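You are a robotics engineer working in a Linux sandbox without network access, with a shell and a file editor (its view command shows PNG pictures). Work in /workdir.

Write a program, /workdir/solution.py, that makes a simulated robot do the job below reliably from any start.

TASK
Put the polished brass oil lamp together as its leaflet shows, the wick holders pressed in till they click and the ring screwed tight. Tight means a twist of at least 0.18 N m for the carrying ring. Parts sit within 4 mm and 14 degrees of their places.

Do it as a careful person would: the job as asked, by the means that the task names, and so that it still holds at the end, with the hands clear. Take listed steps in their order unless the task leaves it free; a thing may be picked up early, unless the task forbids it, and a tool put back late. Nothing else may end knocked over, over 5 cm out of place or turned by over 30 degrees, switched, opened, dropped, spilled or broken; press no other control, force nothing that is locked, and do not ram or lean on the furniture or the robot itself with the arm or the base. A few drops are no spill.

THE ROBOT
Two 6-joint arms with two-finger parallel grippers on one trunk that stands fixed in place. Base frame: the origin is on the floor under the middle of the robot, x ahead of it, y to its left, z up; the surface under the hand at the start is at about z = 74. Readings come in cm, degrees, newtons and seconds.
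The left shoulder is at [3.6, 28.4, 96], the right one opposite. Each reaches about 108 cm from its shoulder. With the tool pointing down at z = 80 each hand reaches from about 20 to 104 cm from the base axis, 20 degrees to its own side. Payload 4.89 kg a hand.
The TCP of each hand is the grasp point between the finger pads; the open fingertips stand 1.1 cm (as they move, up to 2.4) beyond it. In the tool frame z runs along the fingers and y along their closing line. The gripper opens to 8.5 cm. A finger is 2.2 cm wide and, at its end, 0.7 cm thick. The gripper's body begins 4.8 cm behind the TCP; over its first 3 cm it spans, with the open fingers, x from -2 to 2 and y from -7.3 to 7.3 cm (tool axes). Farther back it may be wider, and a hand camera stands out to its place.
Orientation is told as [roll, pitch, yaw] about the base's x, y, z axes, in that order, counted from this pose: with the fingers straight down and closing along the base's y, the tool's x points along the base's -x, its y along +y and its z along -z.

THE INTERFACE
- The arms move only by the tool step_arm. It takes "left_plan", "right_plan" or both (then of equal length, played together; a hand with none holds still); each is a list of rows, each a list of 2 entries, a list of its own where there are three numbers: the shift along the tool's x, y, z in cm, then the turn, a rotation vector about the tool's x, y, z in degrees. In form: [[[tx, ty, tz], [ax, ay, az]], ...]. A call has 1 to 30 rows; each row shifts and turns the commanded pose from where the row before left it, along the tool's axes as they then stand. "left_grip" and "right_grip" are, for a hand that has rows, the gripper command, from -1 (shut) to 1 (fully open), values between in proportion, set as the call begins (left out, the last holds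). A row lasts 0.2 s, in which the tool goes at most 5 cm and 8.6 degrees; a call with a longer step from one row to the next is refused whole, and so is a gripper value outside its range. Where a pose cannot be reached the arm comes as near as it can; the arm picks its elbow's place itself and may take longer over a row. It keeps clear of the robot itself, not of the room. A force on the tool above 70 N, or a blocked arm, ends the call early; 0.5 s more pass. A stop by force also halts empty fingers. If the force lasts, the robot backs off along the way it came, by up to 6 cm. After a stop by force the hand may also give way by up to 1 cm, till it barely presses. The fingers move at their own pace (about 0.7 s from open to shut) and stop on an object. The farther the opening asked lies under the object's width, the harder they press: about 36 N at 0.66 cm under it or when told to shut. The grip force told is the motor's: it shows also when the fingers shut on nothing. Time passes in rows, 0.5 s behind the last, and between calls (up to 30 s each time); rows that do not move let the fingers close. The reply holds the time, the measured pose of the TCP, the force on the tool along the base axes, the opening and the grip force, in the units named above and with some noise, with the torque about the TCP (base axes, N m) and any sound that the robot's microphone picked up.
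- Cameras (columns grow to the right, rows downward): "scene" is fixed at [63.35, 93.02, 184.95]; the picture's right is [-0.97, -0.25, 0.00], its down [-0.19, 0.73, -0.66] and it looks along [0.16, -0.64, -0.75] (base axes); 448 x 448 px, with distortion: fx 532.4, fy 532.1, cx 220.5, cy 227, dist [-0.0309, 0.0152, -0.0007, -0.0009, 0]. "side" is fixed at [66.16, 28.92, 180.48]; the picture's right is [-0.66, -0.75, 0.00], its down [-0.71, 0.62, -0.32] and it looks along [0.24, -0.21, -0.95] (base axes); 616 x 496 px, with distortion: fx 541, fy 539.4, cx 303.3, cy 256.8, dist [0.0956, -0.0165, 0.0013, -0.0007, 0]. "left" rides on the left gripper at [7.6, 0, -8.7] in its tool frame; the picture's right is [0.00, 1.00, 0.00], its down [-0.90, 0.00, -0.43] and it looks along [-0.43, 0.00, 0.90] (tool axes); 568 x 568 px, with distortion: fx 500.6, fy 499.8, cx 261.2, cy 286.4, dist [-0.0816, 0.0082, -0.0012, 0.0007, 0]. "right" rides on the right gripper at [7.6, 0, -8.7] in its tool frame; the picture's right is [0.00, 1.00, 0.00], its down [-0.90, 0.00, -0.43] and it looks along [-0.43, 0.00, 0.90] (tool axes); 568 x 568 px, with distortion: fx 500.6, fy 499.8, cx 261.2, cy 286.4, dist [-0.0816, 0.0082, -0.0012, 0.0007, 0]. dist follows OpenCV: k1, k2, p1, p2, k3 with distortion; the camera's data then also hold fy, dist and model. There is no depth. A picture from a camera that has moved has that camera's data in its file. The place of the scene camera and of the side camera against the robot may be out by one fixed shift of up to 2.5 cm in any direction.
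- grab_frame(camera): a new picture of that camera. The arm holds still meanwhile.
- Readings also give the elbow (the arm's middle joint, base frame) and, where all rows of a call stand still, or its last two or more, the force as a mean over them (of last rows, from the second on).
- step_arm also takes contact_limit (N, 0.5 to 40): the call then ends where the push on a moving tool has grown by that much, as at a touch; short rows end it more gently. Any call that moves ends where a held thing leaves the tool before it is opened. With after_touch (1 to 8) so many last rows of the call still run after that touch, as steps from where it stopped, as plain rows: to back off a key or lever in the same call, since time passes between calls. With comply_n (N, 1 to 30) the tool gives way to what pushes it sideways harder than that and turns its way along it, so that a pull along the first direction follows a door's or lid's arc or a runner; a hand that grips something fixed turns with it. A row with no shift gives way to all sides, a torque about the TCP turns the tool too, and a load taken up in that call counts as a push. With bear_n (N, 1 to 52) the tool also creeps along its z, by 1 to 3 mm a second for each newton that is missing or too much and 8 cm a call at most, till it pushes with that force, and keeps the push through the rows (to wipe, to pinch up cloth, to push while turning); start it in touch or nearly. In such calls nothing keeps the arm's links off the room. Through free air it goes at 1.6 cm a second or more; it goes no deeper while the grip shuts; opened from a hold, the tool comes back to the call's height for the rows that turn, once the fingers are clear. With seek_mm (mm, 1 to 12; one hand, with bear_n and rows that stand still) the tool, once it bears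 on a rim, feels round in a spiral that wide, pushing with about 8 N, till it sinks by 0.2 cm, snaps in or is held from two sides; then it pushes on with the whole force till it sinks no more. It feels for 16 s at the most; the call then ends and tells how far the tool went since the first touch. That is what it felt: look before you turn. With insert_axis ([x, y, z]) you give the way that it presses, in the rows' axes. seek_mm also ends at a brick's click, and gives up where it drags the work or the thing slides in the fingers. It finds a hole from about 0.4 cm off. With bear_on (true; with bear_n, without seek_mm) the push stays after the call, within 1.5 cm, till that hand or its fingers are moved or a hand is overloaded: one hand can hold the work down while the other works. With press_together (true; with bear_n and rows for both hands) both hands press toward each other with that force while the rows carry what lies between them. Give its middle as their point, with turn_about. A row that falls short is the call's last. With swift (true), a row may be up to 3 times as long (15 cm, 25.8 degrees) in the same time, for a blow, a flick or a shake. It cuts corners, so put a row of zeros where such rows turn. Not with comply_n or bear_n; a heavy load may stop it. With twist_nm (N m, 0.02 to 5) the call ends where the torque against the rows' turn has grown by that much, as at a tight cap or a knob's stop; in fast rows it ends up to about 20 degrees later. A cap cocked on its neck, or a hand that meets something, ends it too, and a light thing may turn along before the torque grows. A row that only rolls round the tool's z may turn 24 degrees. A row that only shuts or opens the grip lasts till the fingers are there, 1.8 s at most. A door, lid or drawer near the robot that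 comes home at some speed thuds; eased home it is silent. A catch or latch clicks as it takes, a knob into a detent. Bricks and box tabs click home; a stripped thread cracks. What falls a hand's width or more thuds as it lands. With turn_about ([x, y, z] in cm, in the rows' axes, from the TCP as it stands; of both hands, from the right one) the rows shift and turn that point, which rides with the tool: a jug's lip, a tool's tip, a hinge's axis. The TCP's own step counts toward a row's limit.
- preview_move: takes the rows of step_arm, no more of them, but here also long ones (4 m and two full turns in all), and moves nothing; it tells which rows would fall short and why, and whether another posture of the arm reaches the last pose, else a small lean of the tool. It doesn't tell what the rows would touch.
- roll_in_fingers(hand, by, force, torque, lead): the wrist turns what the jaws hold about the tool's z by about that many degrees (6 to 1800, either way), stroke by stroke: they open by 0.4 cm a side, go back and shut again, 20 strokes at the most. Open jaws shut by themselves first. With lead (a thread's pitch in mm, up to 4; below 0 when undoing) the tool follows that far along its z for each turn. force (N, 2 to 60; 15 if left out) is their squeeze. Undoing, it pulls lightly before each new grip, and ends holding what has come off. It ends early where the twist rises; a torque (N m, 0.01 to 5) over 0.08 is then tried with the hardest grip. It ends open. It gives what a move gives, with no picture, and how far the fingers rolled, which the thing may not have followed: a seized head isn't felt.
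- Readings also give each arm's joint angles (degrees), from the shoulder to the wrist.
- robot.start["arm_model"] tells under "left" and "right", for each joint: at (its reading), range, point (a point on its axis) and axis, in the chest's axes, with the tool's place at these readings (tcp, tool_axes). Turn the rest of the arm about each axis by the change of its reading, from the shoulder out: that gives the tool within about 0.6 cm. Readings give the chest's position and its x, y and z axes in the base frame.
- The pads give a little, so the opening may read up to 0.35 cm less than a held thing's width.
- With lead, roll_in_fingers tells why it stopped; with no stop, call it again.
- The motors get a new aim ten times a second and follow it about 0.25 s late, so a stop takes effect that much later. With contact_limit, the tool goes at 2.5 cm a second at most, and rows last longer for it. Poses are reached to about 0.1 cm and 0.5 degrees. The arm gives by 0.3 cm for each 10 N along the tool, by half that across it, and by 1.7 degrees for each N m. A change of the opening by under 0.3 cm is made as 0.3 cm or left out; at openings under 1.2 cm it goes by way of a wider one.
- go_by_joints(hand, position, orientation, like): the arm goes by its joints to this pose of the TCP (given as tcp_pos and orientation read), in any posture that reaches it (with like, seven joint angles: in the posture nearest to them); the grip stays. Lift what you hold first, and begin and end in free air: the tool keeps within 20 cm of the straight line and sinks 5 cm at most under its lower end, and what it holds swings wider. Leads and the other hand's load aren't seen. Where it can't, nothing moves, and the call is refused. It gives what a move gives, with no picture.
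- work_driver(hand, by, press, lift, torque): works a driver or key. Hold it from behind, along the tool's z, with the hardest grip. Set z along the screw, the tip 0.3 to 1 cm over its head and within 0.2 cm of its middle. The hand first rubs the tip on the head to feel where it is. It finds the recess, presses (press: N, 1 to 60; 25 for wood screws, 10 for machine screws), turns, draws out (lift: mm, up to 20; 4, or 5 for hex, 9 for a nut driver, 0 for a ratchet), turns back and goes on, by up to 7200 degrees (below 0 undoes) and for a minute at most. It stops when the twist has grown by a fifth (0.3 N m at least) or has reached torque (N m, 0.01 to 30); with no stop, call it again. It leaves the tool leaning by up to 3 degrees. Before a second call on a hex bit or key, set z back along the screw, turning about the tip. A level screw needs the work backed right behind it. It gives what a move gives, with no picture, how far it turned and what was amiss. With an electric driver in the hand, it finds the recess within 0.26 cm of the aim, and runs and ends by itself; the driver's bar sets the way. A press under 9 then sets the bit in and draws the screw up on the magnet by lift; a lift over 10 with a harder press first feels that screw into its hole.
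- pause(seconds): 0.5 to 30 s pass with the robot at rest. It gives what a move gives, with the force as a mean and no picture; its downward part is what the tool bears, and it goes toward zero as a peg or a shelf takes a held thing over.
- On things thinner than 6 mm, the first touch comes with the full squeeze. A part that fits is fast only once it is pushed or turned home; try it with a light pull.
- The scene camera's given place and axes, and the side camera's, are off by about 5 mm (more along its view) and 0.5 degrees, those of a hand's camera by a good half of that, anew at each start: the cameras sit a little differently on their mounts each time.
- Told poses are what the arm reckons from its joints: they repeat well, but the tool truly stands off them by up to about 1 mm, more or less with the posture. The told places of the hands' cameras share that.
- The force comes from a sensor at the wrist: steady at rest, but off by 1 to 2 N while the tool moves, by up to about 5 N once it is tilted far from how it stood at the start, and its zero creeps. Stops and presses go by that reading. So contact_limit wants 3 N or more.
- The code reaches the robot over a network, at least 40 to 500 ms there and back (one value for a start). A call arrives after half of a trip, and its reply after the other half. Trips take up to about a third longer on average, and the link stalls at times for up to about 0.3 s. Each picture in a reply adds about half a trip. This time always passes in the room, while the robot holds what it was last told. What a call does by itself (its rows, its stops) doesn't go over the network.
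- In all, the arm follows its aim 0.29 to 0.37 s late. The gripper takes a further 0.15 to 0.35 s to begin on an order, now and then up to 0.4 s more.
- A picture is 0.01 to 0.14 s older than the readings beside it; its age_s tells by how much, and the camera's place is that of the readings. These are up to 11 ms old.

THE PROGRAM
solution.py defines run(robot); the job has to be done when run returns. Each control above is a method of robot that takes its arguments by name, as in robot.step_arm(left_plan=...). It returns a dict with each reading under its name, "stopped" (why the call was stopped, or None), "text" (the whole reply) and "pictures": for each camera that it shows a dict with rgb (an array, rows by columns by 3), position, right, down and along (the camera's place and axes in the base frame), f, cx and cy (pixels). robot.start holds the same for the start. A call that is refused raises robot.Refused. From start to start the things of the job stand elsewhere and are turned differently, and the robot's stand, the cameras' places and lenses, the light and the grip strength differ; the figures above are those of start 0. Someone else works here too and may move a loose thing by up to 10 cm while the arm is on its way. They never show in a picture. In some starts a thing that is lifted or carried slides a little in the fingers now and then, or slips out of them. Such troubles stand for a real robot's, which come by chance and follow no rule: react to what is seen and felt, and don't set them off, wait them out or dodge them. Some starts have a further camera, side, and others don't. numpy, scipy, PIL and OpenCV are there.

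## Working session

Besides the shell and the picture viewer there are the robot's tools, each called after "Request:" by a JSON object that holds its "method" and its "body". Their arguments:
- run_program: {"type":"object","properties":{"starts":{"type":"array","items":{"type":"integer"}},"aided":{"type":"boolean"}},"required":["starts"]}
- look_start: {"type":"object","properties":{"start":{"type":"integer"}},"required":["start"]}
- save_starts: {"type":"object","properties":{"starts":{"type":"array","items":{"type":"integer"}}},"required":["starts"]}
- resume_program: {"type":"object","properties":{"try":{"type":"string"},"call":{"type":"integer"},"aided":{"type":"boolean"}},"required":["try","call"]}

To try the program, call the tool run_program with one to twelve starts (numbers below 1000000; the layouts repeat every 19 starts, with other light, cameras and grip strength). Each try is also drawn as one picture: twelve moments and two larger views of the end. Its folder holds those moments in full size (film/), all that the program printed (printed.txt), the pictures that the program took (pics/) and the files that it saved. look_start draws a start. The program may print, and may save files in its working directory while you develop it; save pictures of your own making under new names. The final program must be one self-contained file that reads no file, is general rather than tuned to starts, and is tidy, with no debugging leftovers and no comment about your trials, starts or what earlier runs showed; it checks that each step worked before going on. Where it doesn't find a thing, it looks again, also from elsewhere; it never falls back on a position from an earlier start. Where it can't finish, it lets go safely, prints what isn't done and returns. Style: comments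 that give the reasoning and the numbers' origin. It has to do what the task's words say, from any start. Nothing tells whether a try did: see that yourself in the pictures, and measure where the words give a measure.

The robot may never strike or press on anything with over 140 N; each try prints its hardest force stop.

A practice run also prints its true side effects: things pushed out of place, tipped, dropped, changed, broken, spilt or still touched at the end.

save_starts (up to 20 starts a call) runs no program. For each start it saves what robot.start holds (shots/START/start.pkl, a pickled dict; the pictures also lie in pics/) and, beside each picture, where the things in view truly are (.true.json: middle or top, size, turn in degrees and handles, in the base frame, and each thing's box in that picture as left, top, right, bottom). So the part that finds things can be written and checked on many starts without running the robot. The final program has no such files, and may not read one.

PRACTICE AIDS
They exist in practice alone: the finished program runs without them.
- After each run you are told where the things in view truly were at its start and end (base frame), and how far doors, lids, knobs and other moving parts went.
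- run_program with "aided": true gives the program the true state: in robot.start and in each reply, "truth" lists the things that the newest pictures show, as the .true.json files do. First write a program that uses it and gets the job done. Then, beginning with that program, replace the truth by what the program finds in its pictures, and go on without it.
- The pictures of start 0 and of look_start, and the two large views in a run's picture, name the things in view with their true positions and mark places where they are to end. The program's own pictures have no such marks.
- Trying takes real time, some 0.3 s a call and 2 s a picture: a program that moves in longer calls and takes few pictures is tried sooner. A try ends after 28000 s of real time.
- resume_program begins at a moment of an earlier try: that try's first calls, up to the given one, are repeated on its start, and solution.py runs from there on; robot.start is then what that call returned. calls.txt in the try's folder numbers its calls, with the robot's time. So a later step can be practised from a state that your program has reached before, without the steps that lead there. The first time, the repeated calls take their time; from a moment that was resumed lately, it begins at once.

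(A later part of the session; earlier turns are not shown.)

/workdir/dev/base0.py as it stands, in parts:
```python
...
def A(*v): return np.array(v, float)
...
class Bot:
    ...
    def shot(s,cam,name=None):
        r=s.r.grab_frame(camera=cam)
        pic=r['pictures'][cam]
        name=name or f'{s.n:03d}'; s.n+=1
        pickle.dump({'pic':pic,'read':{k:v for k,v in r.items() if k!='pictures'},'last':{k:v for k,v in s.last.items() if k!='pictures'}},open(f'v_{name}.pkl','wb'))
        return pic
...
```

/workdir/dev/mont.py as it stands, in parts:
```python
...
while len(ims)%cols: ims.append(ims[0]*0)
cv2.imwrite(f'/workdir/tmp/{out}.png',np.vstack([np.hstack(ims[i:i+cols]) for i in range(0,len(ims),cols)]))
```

View /workdir/tmp/a.png

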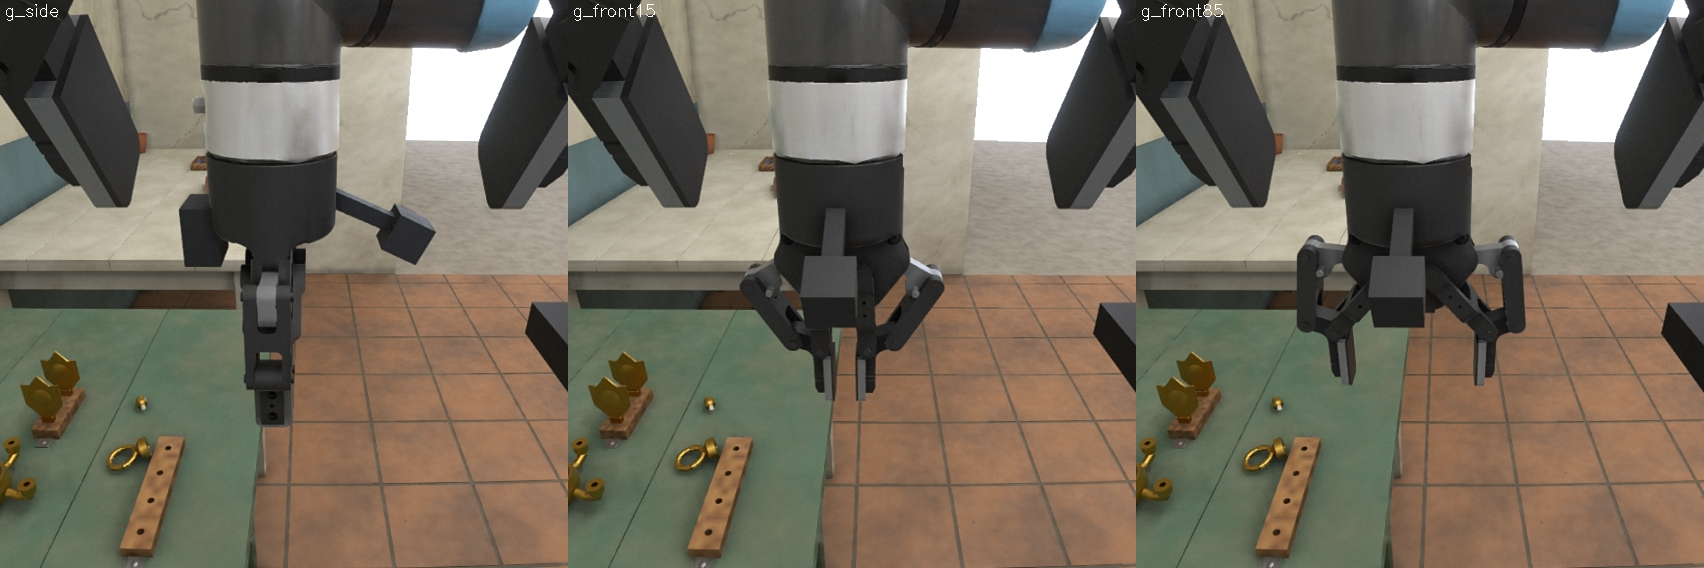

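View /workdir/tmp/b.png

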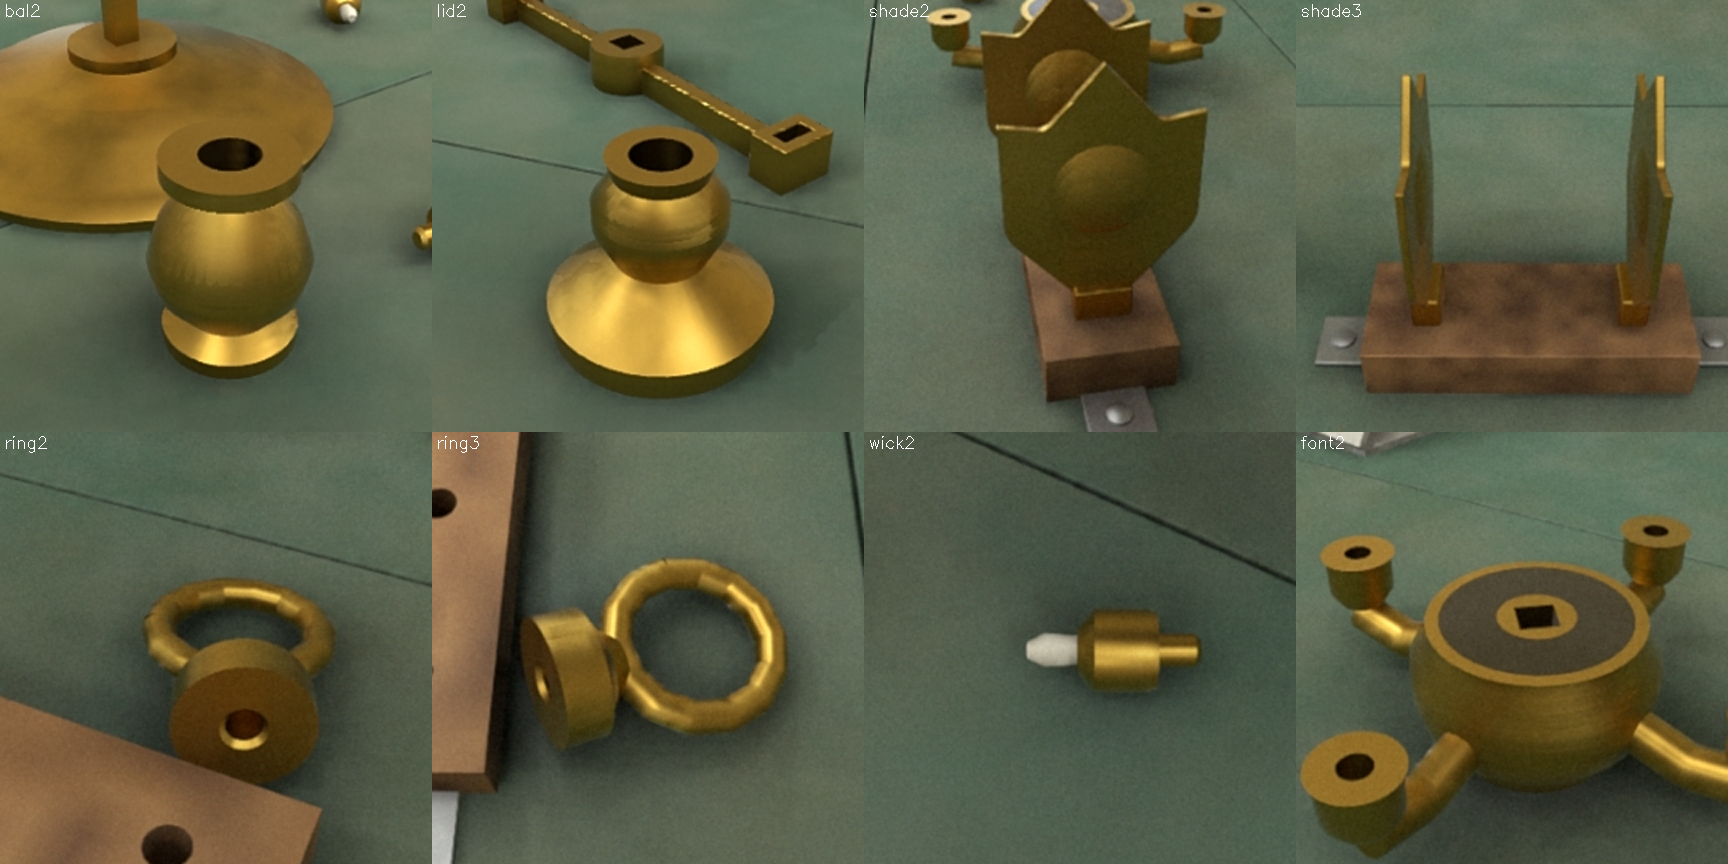

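```bash
cd /workdir/dev && cat > m0_head.py <<'EOF'
"""Put the brass oil lamp together as its leaflet shows.

Leaflet: 1 foot, 2 baluster, 3 drip pan, 4 shade bracket, 5 oil font, 6 font lid,
7 carrying ring (screwed on), 8 four wick holders (pressed in), 9 two shades.

The parts are found with the hand cameras by fitting the outlines of small mesh models.
Each grasp is chosen by trying hands, headings and leans against a model of the arm and
of what stands on the table. Units: cm, degrees, newtons; base frame unless said otherwise.
"""
import cv2
import numpy as np
from scipy import ndimage
from scipy.optimize import least_squares
from scipy.spatial import cKDTree
from scipy.spatial.transform import Rotation

X, Y, Z = np.eye(3)
HANDS = ('left', 'right')


# ------------------------------------------------------------------ poses (4 x 4 matrices)

def vec(*values):
    return np.array(values, float)


def norm(v):
    return np.linalg.norm(v, axis=-1)


def unit(v):
    return np.asarray(v, float) / np.maximum(norm(v), 1e-12)[..., None]


def wrap(angle, period=360.0):
    return (angle + period / 2) % period - period / 2


def heading_of(v):
    return np.degrees(np.arctan2(v[1], v[0]))


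def angle_between(a, b):
    return np.degrees(np.arccos(np.clip(unit(a) @ unit(b), -1, 1)))


def turn(axis, degrees=1.0):
    """Rotation matrix for the rotation vector axis * degrees."""
    return cv2.Rodrigues(np.radians(np.asarray(axis, float) * degrees))[0]


def rotvec(R):
    return Rotation.from_matrix(R).as_rotvec(degrees=True)


def pose(p=(0, 0, 0), R=np.eye(3)):
    T = np.eye(4)
    T[:3, :3], T[:3, 3] = R, p
    return T


def inverse(T):
    return pose(-T[:3, :3].T @ T[:3, 3], T[:3, :3].T)


def apply(T, points):
    return np.asarray(points, float) @ T[:3, :3].T + T[:3, 3]


def shifted(T, by):
    return pose(T[:3, 3] + by, T[:3, :3])


def turned(T, R, about):
    return pose(about + R @ (T[:3, 3] - about), R @ T[:3, :3])


def blend(A, B, share):
    """The pose that lies this share of the way from A to B."""
    return pose(A[:3, 3] + share * (B[:3, 3] - A[:3, 3]),
                A[:3, :3] @ turn(rotvec(A[:3, :3].T @ B[:3, :3]), share))


EOF
cat > m1_mesh.py <<'EOF'
# ------------------------------------------------------------------ meshes

NOTHING, BRASS, HOLE, COTTON, OIL, BLACK, WOOD = range(7)


class Mesh:
    """Triangles with a material each, from pieces (corners, triangles, material)."""

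    def __init__(self, *pieces):
        first = np.cumsum([0] + [len(p[0]) for p in pieces])
        self.corners = np.vstack([p[0] for p in pieces])
        self.faces = np.vstack([np.asarray(p[1]) + n for p, n in zip(pieces, first)])
        self.material = np.concatenate([np.full(len(p[1]), p[2]) for p in pieces])
        sides = {}
        for n, (a, b, c) in enumerate(self.faces.tolist()):
            for ends in ((a, b), (b, c), (c, a)):
                sides.setdefault((min(ends), max(ends)), []).append(n)
        self.edges = np.array(list(sides))
        self.edge_faces = np.array([(f[0], f[-1]) for f in sides.values()])
        low, high = self.corners.min(0), self.corners.max(0)
        self.middle = (low + high) / 2
        self.radius = norm(self.corners - self.middle).max()
        self._skin = None

    @property
    def skin(self):
        """Points over the surface, one to each 0.35 cm cell, for clearance checks."""
        if self._skin is None:
            tri = self.corners[self.faces]
            area = norm(np.cross(tri[:, 1] - tri[:, 0], tri[:, 2] - tri[:, 0])) / 2
            tri = np.repeat(tri, np.ceil(area * 40).astype(int), 0)
            weights = np.random.default_rng(0).dirichlet((1, 1, 1), len(tri))
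            points = np.vstack([self.corners, np.einsum('nk,nkd->nd', weights, tri)])
            self._skin = points[np.unique(np.floor(points / 0.35), axis=0, return_index=True)[1]]
        return self._skin


def loft(rings, material, closed=False):
    """A skin over rings of equally many points (counter-clockwise, from the bottom up)."""
    rings = np.asarray(rings, float)
    m, n = rings.shape[:2]
    faces = []
    for i in range(m if closed else m - 1):
        for j in range(n):
            a, b = i * n + j, i * n + (j + 1) % n
            c, d = (i + 1) % m * n + (j + 1) % n, (i + 1) % m * n + j
            faces += [(a, b, c), (a, c, d)]
    corners = rings.reshape(-1, 3)
    if not closed:
        corners = np.vstack([corners, rings[0].mean(0), rings[-1].mean(0)])
        for j in range(n):
            faces += [(m * n, (j + 1) % n, j), (m * n + 1, (m - 1) * n + j, (m - 1) * n + (j + 1) % n)]
    return corners, faces, material


def circle(r, z, x=0.0, y=0.0, n=24):
    a = np.arange(n) * 2 * np.pi / n
    return np.c_[x + r * np.cos(a), y + r * np.sin(a), np.full(n, z)]


def rectangle(hx, hy, z, x=0.0, y=0.0):
    return np.array([(x + i * hx, y + j * hy, z) for i, j in ((1, 1), (-1, 1), (-1, -1), (1, -1))])


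def lathe(profile, x=0.0, y=0.0, material=BRASS, n=24):
    return loft([circle(r, z, x, y, n) for r, z in profile], material)


def box(hx, hy, z0, z1, x=0.0, y=0.0, material=BRASS):
    return loft([rectangle(hx, hy, z0, x, y), rectangle(hx, hy, z1, x, y)], material)


def patch(outline, material):
    """A one-sided flat spot, such as the dark mouth of a hole."""
    return np.asarray(outline), [(0, i, i + 1) for i in range(1, len(outline) - 1)], material


def placed(piece, T):
    return apply(T, piece[0]), piece[1], piece[2]


def bar(a, b, r):
    along = unit(np.subtract(b, a))
    side = unit(np.cross(along, Z if abs(along[2]) < 0.9 else X))
    return placed(lathe([(r, 0), (r, norm(np.subtract(b, a)))], n=12),
                  pose(a, np.c_[side, np.cross(along, side), along]))


def hoop(radius, r, z):
    """A torus in the x-z plane."""
    return loft([apply(pose((0, 0, z), turn(Y, a)) @ pose((radius, 0, 0)), circle(r, 0, n=10)[::-1])
                 for a in np.arange(0, 360, 18.0)], BRASS, closed=True)


EOF
cat > m3_vision.py <<'EOF'
# ------------------------------------------------------------------ pictures and outline fitting

class View:
    """One picture of a hand camera, with the correction of that camera's mount."""

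    def __init__(self, picture, mount):
        self.rgb = picture['rgb'].astype(np.float32)
        self.f = vec(picture['f'], picture.get('fy', picture['f']))
        self.centre = vec(picture['cx'], picture['cy'])
        self.dist = np.array(picture.get('dist', np.zeros(5)), float)
        u, _, vt = np.linalg.svd(np.c_[picture['right'], picture['down'], picture['along']])
        self.told = pose(picture['position'], u @ vt)
        self.mount = mount
        self.size = vec(*self.rgb.shape[1::-1])
        r, g, b = np.moveaxis(cv2.GaussianBlur(self.rgb, (0, 0), 0.7), 2, 0)
        # Both channels are linear in the colours, so a blurred edge keeps its place.
        self.yellow = (r + g) / 2 - 1.2 * b
        self.light = (r + 2 * g + b) / 4

    @property
    def T(self):
        return self.told @ self.mount

    def pixels(self, local):
        """Pixels of points given in the camera's own axes."""
        x, y = (local[..., :2] / np.maximum(local[..., 2:], 0.5)).T
        k1, k2, p1, p2, k3 = self.dist
        r2 = np.minimum(x * x + y * y, 2.0)
        k = 1 + r2 * (k1 + r2 * (k2 + r2 * k3))
        return np.array([x * k + 2 * p1 * x * y + p2 * (r2 + 2 * x * x),
                         y * k + p1 * (r2 + 2 * y * y) + 2 * p2 * x * y]).T * self.f + self.centre

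    def project(self, points):
        return self.pixels(apply(inverse(self.T), points))

    def on_level(self, uv, z):
        """Where the rays through these pixels meet the level z."""
        flat = cv2.undistortPoints(((np.reshape(uv, (-1, 1, 2)) - self.centre) / self.f), np.eye(3), self.dist)[:, 0]
        rays = np.c_[flat, np.ones(len(flat))] @ self.T[:3, :3].T
        return self.T[:3, 3] + rays * ((z - self.T[2, 3]) / np.minimum(rays[:, 2], -1e-3))[:, None]

    def inside(self, uv, border=2):
        return np.all((uv >= border) & (uv <= self.size - 1 - border), axis=-1)


def sample(image, uv):
    return ndimage.map_coordinates(image, [uv[..., 1], uv[..., 0]], order=1, mode='nearest')


class Stage:
    """Meshes (mesh, pose) as one camera sees them: tells what lies in front along a ray."""

    def __init__(self, view, bodies):
        self.view, self.bodies = view, bodies
        self.local, self.front = [], []
        tris, material, owner = [], [], []
        for n, (mesh, T) in enumerate(bodies):
            local = apply(inverse(view.T) @ T, mesh.corners)
            tri = local[mesh.faces]
            front = np.einsum('ij,ij->i', np.cross(tri[:, 1] - tri[:, 0], tri[:, 2] - tri[:, 0]), tri[:, 0]) < 0
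            keep = front & (tri[:, :, 2].min(1) > 1.0)
            self.local.append(local)
            self.front.append(front)
            tris.append(tri[keep])
            material.append(mesh.material[keep])
            owner.append(np.full(keep.sum(), n))
        tris = np.concatenate(tris)
        self.flat, self.nearness = tris[:, :, :2] / tris[:, :, 2:], 1 / tris[:, :, 2]
        self.low, self.high = self.flat.min(1), self.flat.max(1)
        # A last entry stands for the empty background.
        self.material = np.append(np.concatenate(material), NOTHING)
        self.owner = np.append(np.concatenate(owner), -1)

    def hit(self, xy):
        """Material, body and depth of the nearest face along the rays (x, y, 1)."""
        face, depth = np.full(len(xy), -1), np.full(len(xy), np.inf)
        if len(xy):
            some = np.flatnonzero(np.all((self.high >= xy.min(0)) & (self.low <= xy.max(0)), 1))
            low, high, x, y = self.low[some], self.high[some], xy[:, :1], xy[:, 1:]
            ray, tri = np.nonzero((x >= low[:, 0]) & (x <= high[:, 0]) & (y >= low[:, 1]) & (y <= high[:, 1]))
            tri = some[tri]
            d = self.flat[tri] - xy[ray, None]
            a, b = np.roll(d, -1, 1), np.roll(d, -2, 1)
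            w = a[..., 1] * b[..., 0] - a[..., 0] * b[..., 1]
            inside = (w >= 0).all(1) & (w.sum(1) > 1e-14)
            ray, tri, w = ray[inside], tri[inside], w[inside]
            z = w.sum(1) / (w * self.nearness[tri]).sum(1)
            order = np.argsort(-z)
            face[ray[order]], depth[ray[order]] = tri[order], z[order]
        return self.material[face], self.owner[face], depth

    def outline(self, n, spacing=3.0):
        """Points (own axes) on body n where two materials meet in the picture, with the
        picture's normal there and the materials behind and ahead of it."""
        mesh, local, front, view = self.bodies[n][0], self.local[n], self.front[n], self.view
        f0, f1 = mesh.edge_faces.T
        ends = mesh.edges[(front[f0] != front[f1]) | ((f0 == f1) & front[f0])]
        ends = ends[local[ends, 2].min(1) > 1.0]
        flat = local[ends, :2] / local[ends, 2:]
        length = np.minimum(norm(flat[:, 1] - flat[:, 0]) * view.f[0], 2000)
        total = np.cumsum(length)
        marks = np.arange(spacing / 2, total[-1] if len(total) else 0, spacing)
        edge = np.searchsorted(total, marks)
        share = ((total[edge] - marks) / length[edge])[:, None]
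        a, b = ends[edge].T
        own = mesh.corners[a] * share + mesh.corners[b] * (1 - share)
        point = local[a] * share + local[b] * (1 - share)
        normal = unit(flat[edge, 1] - flat[edge, 0])[:, ::-1] * (1, -1)
        keep = view.inside(view.pixels(point), 4)
        own, point, normal = own[keep], point[keep], normal[keep]
        xy, step = point[:, :2] / point[:, 2:], normal * 1.2 / view.f[0]
        (m0, _, z0), (m1, _, z1) = self.hit(xy - step), self.hit(xy + step)
        # Seen if nothing lies well in front of it on either side.
        keep = (m0 != m1) & (np.minimum(z0, z1) > point[:, 2] - 1.0)
        owners = self.hit(np.vstack([xy - step, xy + step]))[1].reshape(2, -1)
        keep &= np.where(z0 < z1, owners[0], owners[1]) == n
        return own[keep], normal[keep], m0[keep], m1[keep]


# What each material reads, roughly, in the yellow and in the light channel.
YELLOWNESS = vec(-10, 70, 10, -20, 0, -5, 45)
LIGHTNESS = vec(85, 85, 20, 170, 60, 30, 105)


def match_edges(view, bodies, n, reach, spacing=3.0):
    """Looks along the normals of body n's outline, reach pixels each way, for the edges
    that belong there. Gives the points (own axes), normals, found pixels and the share found."""
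    own, normal, m0, m1 = Stage(view, bodies).outline(n, spacing)
    dy, dl = YELLOWNESS[m1] - YELLOWNESS[m0], LIGHTNESS[m1] - LIGHTNESS[m0]
    by_colour = ((m0 == BRASS) | (m1 == BRASS)) & (m0 != HOLE) & (m1 != HOLE)
    keep = np.where(by_colour, np.abs(dy), np.abs(dl)) >= 40
    own, normal, by_colour, sign = own[keep], normal[keep], by_colour[keep], np.sign(np.where(by_colour, dy, dl))[keep]
    if not len(own):
        return own, normal, np.zeros((0, 2)), 0.0
    uv = view.project(apply(bodies[n][1], own))
    offsets = np.arange(-reach - 1.5, reach + 1.6, 0.5)
    line = uv[:, None] + normal[:, None] * offsets[:, None]
    profile = np.where(by_colour[:, None], sample(view.yellow, line), sample(view.light, line)) * sign[:, None]
    rise, offsets = profile[:, 4:] - profile[:, :-4], offsets[2:-2]
    peak = np.zeros(rise.shape, bool)
    peak[:, 1:-1] = (rise[:, 1:-1] >= rise[:, :-2]) & (rise[:, 1:-1] > rise[:, 2:]) & (rise[:, 1:-1] > 9)
    # Highlights on the brass make strong inner edges, so nearness counts beside strength.
    merit = peak * np.minimum(rise, 30) * np.exp(-0.5 * (offsets / (reach + 0.5)) ** 2)
    best, rows = np.clip(merit.argmax(1), 1, len(offsets) - 2), np.arange(len(uv))
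    found = merit.max(1) > 0
    a, b, c = rise[rows, best - 1], rise[rows, best], rise[rows, best + 1]
    offset = offsets[best] + 0.25 * (a - c) / np.minimum(a - 2 * b + c, -1e-6)
    return own[found], normal[found], (uv + normal * offset[:, None])[found], found.mean()


EOF
cat > geomfit.py <<'EOF'
import pickle,glob,sys
for f in ('m0_head','m1_mesh','m3_vision'): exec(open(f'/workdir/dev/{f}.py').read())
np.set_printoptions(precision=2,suppress=True,linewidth=200)
def load(run,name):
    return pickle.load(open(glob.glob(f'/workdir/runs/{run}*/v_{name}.pkl')[0],'rb'))
S=4.1
G={
'baluster':(dict(r0=1.55,h0=.4,r1=1.0,h1=.85,r2=1.5,h2=1.5,r3=1.75,h3=2.3,r4=1.55,h4=3.1,r5=1.05,h5=4.0,r6=1.45,h6=4.2,hole=.65),
  lambda g:Mesh(lathe([(g['r0'],0)]+[(g[f'r{i}'],g[f'h{i}']) for i in range(7)]+[(g['r6'],4.6)]),patch(circle(g['hole'],4.61),HOLE))),
'lid':(dict(r0=2.45,h0=.45,r1=.95,h1=1.8,r2=1.25,h2=2.4,r3=1.4,h3=3.0,r4=1.0,h4=3.8,r5=1.1,h5=3.9,hole=.65),
  lambda g:Mesh(lathe([(g['r0'],0)]+[(g[f'r{i}'],g[f'h{i}']) for i in range(6)]+[(g['r5'],4.2)],n=32),patch(circle(g['hole'],4.21),HOLE))),
'pan':(dict(r0=5.3,r1=6.2,h1=.5,h2=.8,hub=1.15,hole=.65,H=1.8),
  lambda g:Mesh(lathe([(g['r0'],0),(g['r1'],g['h1']),(g['r1'],g['h2']),(5,.3)],n=64),lathe([(g['hub'],0),(g['hub'],g['H'])]),patch(circle(g['hole'],g['H']+.01),HOLE))),
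'bracket':(dict(hub=1.25,H=1.4,w=.3,a0=.2,a1=1.0,e=7.6,ex=.65,ey=1.0,eH=1.4,hole=.45,sx=.28,sy=.6),
  lambda g:Mesh(lathe([(g['hub'],0),(g['hub'],g['H'])]),box(7.2,g['w'],g['a0'],g['a1']),patch(rectangle(g['hole'],g['hole'],g['H']+.01),HOLE),
   *[q for s in (-1,1) for q in (box(g['ex'],g['ey'],0,g['eH'],s*g['e']),patch(rectangle(g['sx'],g['sy'],g['eH']+.01,s*g['e']),HOLE))])),
'font':(dict(r0=1.3,r1=2.3,h1=.8,r2=2.75,h2=1.7,r3=2.7,h3=2.4,r4=2.3,H=3.4,oil=2.0,boss=.85,hole=.45,S=4.1,cup=.85,cz=2.5,cH=3.6,sock=.33,a0=1.5,e=5.0,ez=1.4,ar=.4,cb=2.1),
  lambda g:Mesh(lathe([(g['r0'],0),(g['r1'],g['h1']),(g['r2'],g['h2']),(g['r3'],g['h3']),(g['r4'],g['H'])],n=32),patch(circle(g['oil'],g['H']+.01,n=32),OIL),patch(circle(g['boss'],g['H']+.02),BRASS),patch(rectangle(g['hole'],g['hole'],g['H']+.03),HOLE),
   *[placed(q,pose(R=turn(Z,45+90*k))) for k in range(4) for q in (lathe([(.45,g['cb']),(g['cup']-.05,g['cz']),(g['cup'],g['cH'])],g['S']*2**.5),patch(circle(g['sock'],g['cH']+.01,g['S']*2**.5),HOLE),bar((2.4,0,g['a0']),(g['e'],0,g['ez']),g['ar']),bar((g['e']-.1,0,g['ez']-.05),(g['S']*2**.5,0,g['cb']),g['ar']))])),
'wick':(dict(peg=.27,z1=.75,r=.73,z2=1.9,r3=.5,z3=2.15,w=.29,z4=2.75,w2=.12),
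  lambda g:Mesh(lathe([(g['peg']-.05,0),(g['peg'],.07),(g['peg'],g['z1'])],n=16),lathe([(g['r'],g['z1']),(g['r'],g['z2']),(g['r3'],g['z3'])]),lathe([(g['w']-.03,g['z3']),(g['w'],g['z4']),(g['w2'],3.1)],material=COTTON,n=16))),
'ring':(dict(r=1.3,h=1.1,R=1.75,t=.35,z=3.3,hole=.35,nk=.6),
  lambda g:Mesh(lathe([(g['r'],0),(g['r'],g['h']),(g['nk'],g['h']+.1),(g['nk']-.1,1.5)]),hoop(g['R'],g['t'],g['z']))),
'foot':(dict(r=6.7,h=.4,r1=4.5,h1=1.4,r2=1.6,h2=2.4,c=1.55,ch=2.9,rod=.4,z1=17.2,z2=18,tip=.3,H=19),
  lambda g:Mesh(lathe([(g['r'],0),(g['r'],g['h']),(g['r1'],g['h1']),(g['r2'],g['h2']),(g['c'],g['h2']+.01),(g['c'],g['ch'])],n=64),loft([rectangle(g['rod'],g['rod'],2),rectangle(g['rod'],g['rod'],g['z1']),rectangle(g['tip']*.75,g['tip']*.75,g['z2'])],BRASS),lathe([(g['tip'],g['z2']-.2),(g['tip'],g['H']-.06),(g['tip']-.05,g['H'])],n=16))),
'shade':(dict(t=.1,w0=.7,z0=2.3,w1=2.4,z1=3.9,w2=2.5,z2=7.7,w3=1.3,z3=7.3,H=8.7,cx=.38,cy=.8,c0=1.3,c1=2.3),
  lambda g:Mesh(loft([[(x,y,z) for y,z in ((g['w0'],g['z0']),(g['w1'],g['z1']),(g['w2'],g['z2']),(g['w3'],g['z3']),(0,g['H']),(-g['w3'],g['z3']),(-g['w2'],g['z2']),(-g['w1'],g['z1']),(-g['w0'],g['z0']))] for x in (-g['t'],g['t'])],BRASS),box(g['cx'],g['cy'],g['c0'],g['c1']))),
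}
def up(x,y,yaw,z=74): return pose((x,y,z),turn(Z,yaw))
def lying(c,head,tilt,mid):
    R=turn(Z,head)@turn(Y,tilt)@turn(Z,90); return pose(vec(*c)-R@vec(0,0,mid),R)
P={'baluster':[up(75.8,8.1,0)],'lid':[up(77.5,40.2,0)],'pan':[up(87.3,26.9,0)],'bracket':[up(88.2,45.2,58)],'font':[up(92.2,-17.6,-51)],'foot':[up(86,5,0)],
 'shade':[up(90,-34.8,-90,74.3),up(90,-29.2,-90,74.3)],
 'wick':[lying((75.7,19.2,74.73),57,90,1.55),lying((79.1,-34.2,74.73),119,90,1.55),lying((74.7,1.5,74.73),-101,90,1.55),lying((87.9,-6,74.73),154,90,1.55)],
 'ring':[lying((78,-24.2,74.9),23,103,2.7)]}
VL=[('004',n) for n in 'rod1 rod2 bal wick pan lid bracket'.split()]+[('005',n) for n in 'bal2 lid2 pan2'.split()]
VR=[('004',n) for n in 'ring font shade'.split()]+[('005',n) for n in 'font2 shade2 shade3 wick2 ring2 ring3'.split()]
views={n:View(load(r,n)['pic'],np.eye(4)) for r,n in VL+VR}
side={n:0 for r,n in VL}|{n:1 for r,n in VR}
st=pickle.load(open('/workdir/shots/0/start.pkl','rb'))
for i,h in enumerate(HANDS): views[h]=View(st['pictures'][h],np.eye(4)); side[h]=i
def draw(v,bodies,sc=3,pad=15,which=None):
    im=cv2.resize(v.rgb[:,:,::-1].astype(np.uint8),None,fx=sc,fy=sc,interpolation=cv2.INTER_CUBIC); al=[]
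    st=Stage(v,bodies)
    for n in (which or range(len(bodies))):
        own,*_=st.outline(n,2.5)
        if not len(own): continue
        uv=(v.project(apply(bodies[n][1],own))+.5)*sc-.5; al.append(uv)
        for p in uv: cv2.circle(im,(int(p[0]*4),int(p[1]*4)),4,(255,0,255),-1,shift=2)
    al=np.vstack(al); lo=np.maximum(al.min(0)-pad,0).astype(int); hi=(al.max(0)+pad).astype(int)
    return np.ascontiguousarray(im[lo[1]:hi[1],lo[0]:hi[0]][::-1,::-1])
def sheet(ims,out,W=1800):
    rows=[[]]
    for i in ims:
        if sum(j.shape[1] for j in rows[-1])+i.shape[1]>W: rows.append([])
        rows[-1].append(i)
    rows=[np.hstack([cv2.copyMakeBorder(i,0,max(j.shape[0] for j in r)-i.shape[0],0,0,0) for i in r]) for r in rows if r]
    W=max(r.shape[1] for r in rows)
    cv2.imwrite(f'/workdir/tmp/{out}.png',np.vstack([cv2.copyMakeBorder(r,0,0,0,W-r.shape[1],0) for r in rows]))
if __name__=='__main__':
    keys=[(k,a) for k in G for a in G[k][0]]; inst=[(k,i) for k in P for i in range(len(P[k]))]
    x0=np.r_[np.zeros(12),np.zeros(6*len(inst)),[G[k][0][a] for k,a in keys]]
    sig=np.r_[[.3,.3,.3,.3,.3,.3]*2,np.concatenate([[.03,.03,.02 if k not in('wick','ring','shade') else .04,.01 if k!='ring' else .5,.01 if k!='ring' else .5,.4] for k,i in inst]),np.full(len(keys),.15)]
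    def unpack(x):
        mounts=[pose(x[6*i:6*i+3],turn(x[6*i+3:6*i+6])) for i in range(2)]
        Ts=[turned(shifted(P[k][i],x[12+6*n:15+6*n]),turn(x[15+6*n:18+6*n]),apply(P[k][i],(0,0,1.5))+x[12+6*n:15+6*n]) for n,(k,i) in enumerate(inst)]
        return mounts,Ts
    def meshes(x):
        g={k:{} for k in G}
        for (k,a),v in zip(keys,x[12+6*len(inst):]): g[k][a]=v
        return g,{k:G[k][1](g[k]) for k in G}
    x=x0.copy(); off=12+6*len(inst)
    for it,reach in enumerate((14,10,6,4,3,3,2,2,2)):
        mounts,Ts=unpack(x); g,M=meshes(x)
        dM={}
        for j,(k,a) in enumerate(keys):
            gg=dict(g[k]); gg[a]+=1e-3; dM[j]=(G[k][1](gg).corners-M[k].corners)/1e-3
        bodies=[(M[k],T) for (k,i),T in zip(inst,Ts)]
        rows=[];res=[];tag=[]
        pert=[unpack(x+1e-4*np.eye(len(x))[j]) for j in range(off)]
        for vn,v in views.items():
            v.mount=mounts[side[vn]]
            for n,(k,i) in enumerate(inst):
                own,nr,uv,sh=match_edges(v,bodies,n,reach)
                if len(own)<15 or sh<.45: continue
                f=lambda mt,T,own=own:((v.pixels(apply(inverse(v.told@mt)@T,own))-uv)*nr).sum(1)
                r=f(v.mount,Ts[n]); J=np.zeros((len(r),len(x)))
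                for j in list(range(6*side[vn],6*side[vn]+6))+list(range(12+6*n,18+6*n)):
                    J[:,j]=(f(pert[j][0][side[vn]],pert[j][1][n])-r)/1e-4
                if it>=2:
                    a,b=M[k].corners[M[k].edges[:,0]],M[k].corners[M[k].edges[:,1]]
                    t=np.clip(((own[:,None]-a)*(b-a)).sum(2)/np.maximum(((b-a)**2).sum(1),1e-9),0,1); e=norm(a+t[...,None]*(b-a)-own[:,None]).argmin(1); t=t[np.arange(len(e)),e][:,None]
                    for j,(kk,_) in enumerate(keys):
                        if kk==k: J[:,off+j]=(f(v.mount,Ts[n],own+1e-3*(dM[j][M[k].edges[e,0]]*(1-t)+dM[j][M[k].edges[e,1]]*t))-r)/1e-3
                rows.append(J);res.append(r);tag.append((vn,k,len(r),round(sh,2),round(float(np.median(abs(r))),2)))
        J=np.vstack(rows);r=np.concatenate(res);dx=np.zeros(len(x))
        for _ in range(8):
            w=1/(1+((r+J@dx)/(reach/3))**2)/6
            dx=np.linalg.solve(J.T@(J*w[:,None])+np.diag(1/sig**2),-J.T@(w*r)-(x-x0)/sig**2)
        x+=dx; print(reach,len(r),np.median(abs(r)),x[:12])
    print(tag)
    mounts,Ts=unpack(x); g,M=meshes(x)
    for k in g: print(k,{a:round(float(v),2) for a,v in g[k].items()})
    for n,ki in enumerate(inst): print(ki,x[12+6*n:18+6*n])
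    pickle.dump((mounts,Ts,g,inst),open('/workdir/tmp/geom.pkl','wb'))
    bodies=[(M[k],T) for (k,i),T in zip(inst,Ts)]
    for vn,v in views.items(): v.mount=mounts[side[vn]]
    sheet([draw(views[vn],bodies,sc,which=[inst.index(k)]) for vn,k,sc in (('bal2',('baluster',0),3),('lid2',('lid',0),3),('wick2',('wick',1),4),('ring3',('ring',0),3),('shade2',('shade',0),3),('font',('font',0),2),('pan2',('pan',0),2),('rod1',('foot',0),2),('bracket',('bracket',0),3))],'a')
EOF
time python3 geomfit.py
```

```text
14 10331 3.5449398818467284 [ 0.11 -0.04  0.05 -0.02  0.05 -0.09  0.31  0.03 -0.23 -0.07 -0.01 -0.15]
10 10736 1.1684235967363539 [ 0.11 -0.02  0.06  0.    0.06 -0.12  0.37  0.06 -0.25 -0.07 -0.11 -0.11]
6 10364 0.989363190913875 [ 0.11  0.04  0.1   0.12  0.08 -0.1   0.34  0.05 -0.17 -0.07  0.01 -0.01]
4 10523 0.39956257802187634 [ 0.12  0.04  0.1   0.13  0.08 -0.1   0.34  0.06 -0.17 -0.06  0.01  0.01]
3 10471 0.3644903415777262 [ 0.12  0.04  0.09  0.13  0.08 -0.11  0.34  0.06 -0.17 -0.06 -0.    0.01]
3 10503 0.3578437803176888 [ 0.12  0.04  0.09  0.13  0.08 -0.11  0.34  0.06 -0.17 -0.06 -0.    0.01]
2 10310 0.34797737338184187 [ 0.12  0.03  0.09  0.12  0.08 -0.1   0.35  0.06 -0.17 -0.06 -0.01  0.01]
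2 10258 0.3414209334740186 [ 0.12  0.03  0.09  0.12  0.08 -0.1   0.35  0.06 -0.17 -0.06 -0.01  0.01]
2 10245 0.3392572570167811 [ 0.12  0.03  0.1   0.12  0.08 -0.1   0.35  0.06 -0.17 -0.06 -0.01  0.01]
[('rod1', 'pan', 63, np.float64(1.0), 0.32), ('rod1', 'foot', 232, np.float64(0.94), 0.28), ('rod1', 'wick', 51, np.float64(1.0), 0.25), ('rod2', 'pan', 54, np.float64(1.0), 0.25), ('rod2', 'font', 150, np.float64(0.82), 0.3), ('rod2', 'foot', 260, np.float64(0.97), 0.28), ('rod2', 'wick', 42, np.float64(1.0), 0.28), ('bal', 'baluster', 119, np.float64(0.82), 0.81), ('bal', 'foot', 195, np.float64(0.74), 0.48), ('bal', 'wick', 44, np.float64(1.0), 1.19), ('bal', 'wick', 81, np.float64(0.96), 0.35), ('wick', 'pan', 73, np.float64(0.53), 0.3), ('wick', 'foot', 62, np.float64(0.65), 0.21), ('wick', 'wick', 104, np.float64(1.0), 0.27), ('pan', 'pan', 317, np.float64(1.0), 0.28), ('pan', 'bracket', 25, np.float64(1.0), 0.29), ('lid', 'lid', 177, np.float64(0.95), 0.51), ('lid', 'pan', 68, np.float64(0.69), 0.3), ('lid', 'bracket', 223, np.float64(0.8), 0.19), ('bracket', 'lid', 52, np.float64(0.83), 1.13), ('bracket', 'bracket', 424, np.float64(1.0), 0.22), ('bal2', 'baluster', 125, np.float64(0.96), 0.22), ('bal2', 'font', 181, np.float64(0.73), 0.62), ('bal2', 'foot', 243, np.float64(0.86), 0.27), ('bal2', 'wick', 55, np.float64(0.86), 1.67), ('bal2', 'wick', 34, np.float64(0.94), 0.28), ('lid2', 'lid', 199, np.float64(0.97), 0.44), ('lid2', 'pan', 43, np.float64(1.0), 0.33), ('lid2', 'bracket', 246, np.float64(1.0), 0.35), ('pan2', 'pan', 291, np.float64(1.0), 0.25), ('pan2', 'bracket', 41, np.float64(1.0), 0.36), ('ring', 'font', 146, np.float64(0.87), 0.57), ('ring', 'ring', 224, np.float64(1.0), 0.39), ('font', 'font', 666, np.float64(0.95), 0.32), ('font', 'wick', 68, np.float64(1.0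), 0.35), ('shade', 'font', 293, np.float64(0.92), 0.49), ('shade', 'foot', 29, np.float64(0.48), 0.5), ('shade', 'shade', 105, np.float64(0.73), 0.19), ('shade', 'shade', 102, np.float64(0.94), 0.31), ('shade', 'wick', 77, np.float64(0.96), 0.23), ('shade', 'ring', 101, np.float64(0.94), 0.7), ('font2', 'font', 650, np.float64(0.94), 0.31), ('font2', 'wick', 66, np.float64(0.93), 0.17), ('shade2', 'lid', 37, np.float64(0.92), 0.58), ('shade2', 'pan', 50, np.float64(0.91), 0.91), ('shade2', 'bracket', 53, np.float64(0.95), 0.53), ('shade2', 'font', 180, np.float64(0.98), 0.66), ('shade2', 'foot', 65, np.float64(0.66), 0.89), ('shade2', 'shade', 112, np.float64(0.93), 0.28), ('shade2', 'shade', 56, np.float64(1.0), 0.31), ('shade2', 'wick', 56, np.float64(1.0), 0.33), ('shade2', 'wick', 28, np.float64(0.93), 0.59), ('shade2', 'ring', 139, np.float64(0.99), 0.67), ('shade3', 'font', 273, np.float64(0.95), 0.34), ('shade3', 'shade', 110, np.float64(0.89), 0.24), ('shade3', 'shade', 111, np.float64(0.92), 0.26), ('wick2', 'shade', 42, np.float64(0.86), 0.23), ('wick2', 'wick', 109, np.float64(1.0), 0.31), ('wick2', 'ring', 122, np.float64(0.65), 0.48), ('ring2', 'font', 369, np.float64(0.92), 0.44), ('ring2', 'ring', 192, np.float64(0.9), 0.56), ('ring3', 'ring', 260, np.float64(1.0), 0.35), ('left', 'baluster', 59, np.float64(1.0), 0.33), ('left', 'lid', 69, np.float64(0.91), 0.53), ('left', 'pan', 129, np.float64(1.0), 0.14), ('left', 'bracket', 108, np.float64(0.86), 0.43), ('left', 'foot', 186, np.float64(0.92), 0.29), ('left', 'wick', 32, np.float64(1.0), 0.41), ('left', 'wick', 31, np.float64(0.97), 0.47), ('right', 'font', 204, np.float64(0.65), 0.44), ('right', 'shade', 54, np.float64(0.87), 0.27), ('right', 'shade', 37, np.float64(0.9), 0.87), ('right', 'wick', 37,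 np.float64(0.97), 0.57), ('right', 'wick', 37, np.float64(1.0), 0.52), ('right', 'ring', 97, np.float64(0.95), 0.44)]
baluster {'r0': 1.47, 'h0': 0.43, 'r1': 1.0, 'h1': 0.85, 'r2': 1.53, 'h2': 1.5, 'r3': 1.72, 'h3': 2.15, 'r4': 1.45, 'h4': 3.06, 'r5': 1.03, 'h5': 3.99, 'r6': 1.39, 'h6': 4.2, 'hole': 0.61}
lid {'r0': 2.41, 'h0': 0.71, 'r1': 0.93, 'h1': 1.78, 'r2': 1.33, 'h2': 2.39, 'r3': 1.41, 'h3': 3.03, 'r4': 1.0, 'h4': 3.8, 'r5': 1.08, 'h5': 3.91, 'hole': 0.62}
pan {'r0': 5.26, 'r1': 6.14, 'h1': 0.58, 'h2': 0.86, 'hub': 1.15, 'hole': 0.62, 'H': 1.78}
bracket {'hub': 1.2, 'H': 1.39, 'w': 0.27, 'a0': 0.04, 'a1': 0.96, 'e': 7.6, 'ex': 0.64, 'ey': 0.94, 'eH': 1.35, 'hole': 0.45, 'sx': 0.26, 'sy': 0.55}
font {'r0': 1.85, 'r1': 2.3, 'h1': 0.8, 'r2': 2.81, 'h2': 1.58, 'r3': 2.88, 'h3': 2.4, 'r4': 2.51, 'H': 3.61, 'oil': 2.19, 'boss': 0.9, 'hole': 0.44, 'S': 4.0, 'cup': 0.94, 'cz': 2.6, 'cH': 3.41, 'sock': 0.34, 'a0': 1.55, 'e': 4.8, 'ez': 1.37, 'ar': 0.48, 'cb': 1.78}
wick {'peg': 0.27, 'z1': 0.77, 'r': 0.71, 'z2': 1.85, 'r3': 0.36, 'z3': 2.16, 'w': 0.28, 'z4': 2.78, 'w2': 0.11}
ring {'r': 1.28, 'h': 0.97, 'R': 1.69, 't': 0.32, 'z': 3.32, 'hole': 0.35, 'nk': 0.75}
foot {'r': 6.68, 'h': 0.33, 'r1': 4.49, 'h1': 1.38, 'r2': 1.6, 'h2': 2.4, 'c': 1.46, 'ch': 2.71, 'rod': 0.4, 'z1': 17.15, 'z2': 18.0, 'tip': 0.24, 'H': 18.9}
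shade {'t': 0.09, 'w0': 0.84, 'z0': 2.18, 'w1': 2.46, 'z1': 4.03, 'w2': 2.49, 'z2': 7.28, 'w3': 1.36, 'z3': 7.09, 'H': 8.67, 'cx': 0.36, 'cy': 0.74, 'c0': 1.35, 'c1': 2.29}
('baluster', 0) [-0.   -0.01 -0.    0.   -0.    0.  ]
('lid', 0) [ 0.06  0.03 -0.01  0.   -0.    0.  ]
('pan', 0) [ 0.   -0.04  0.    0.   -0.   -0.01]
('bracket', 0) [ 0.07  0.05  0.    0.   -0.   -0.09]
('font', 0) [ 0.08  0.02 -0.01 -0.   -0.   -0.08]
('foot', 0) [ 0.04 -0.05  0.04  0.    0.    0.07]
('shade', 0) [ 0.03 -0.02 -0.03  0.    0.   -0.03]
('shade', 1) [ 0.03 -0.01 -0.02  0.    0.    0.01]
('wick', 0) [-0.    0.03 -0.   -0.    0.   -0.04]
('wick', 1) [ 0.02 -0.02 -0.01  0.    0.   -0.07]
('wick', 2) [ 0.   -0.02  0.03  0.   -0.   -0.03]
('wick', 3) [ 0.02 -0.01  0.02  0.    0.    0.  ]
('ring', 0) [ 0.02 -0.03 -0.09  1.51  0.63 -0.15]
real	0m19.533s
user	0m20.642s
sys	0m0.650s
```

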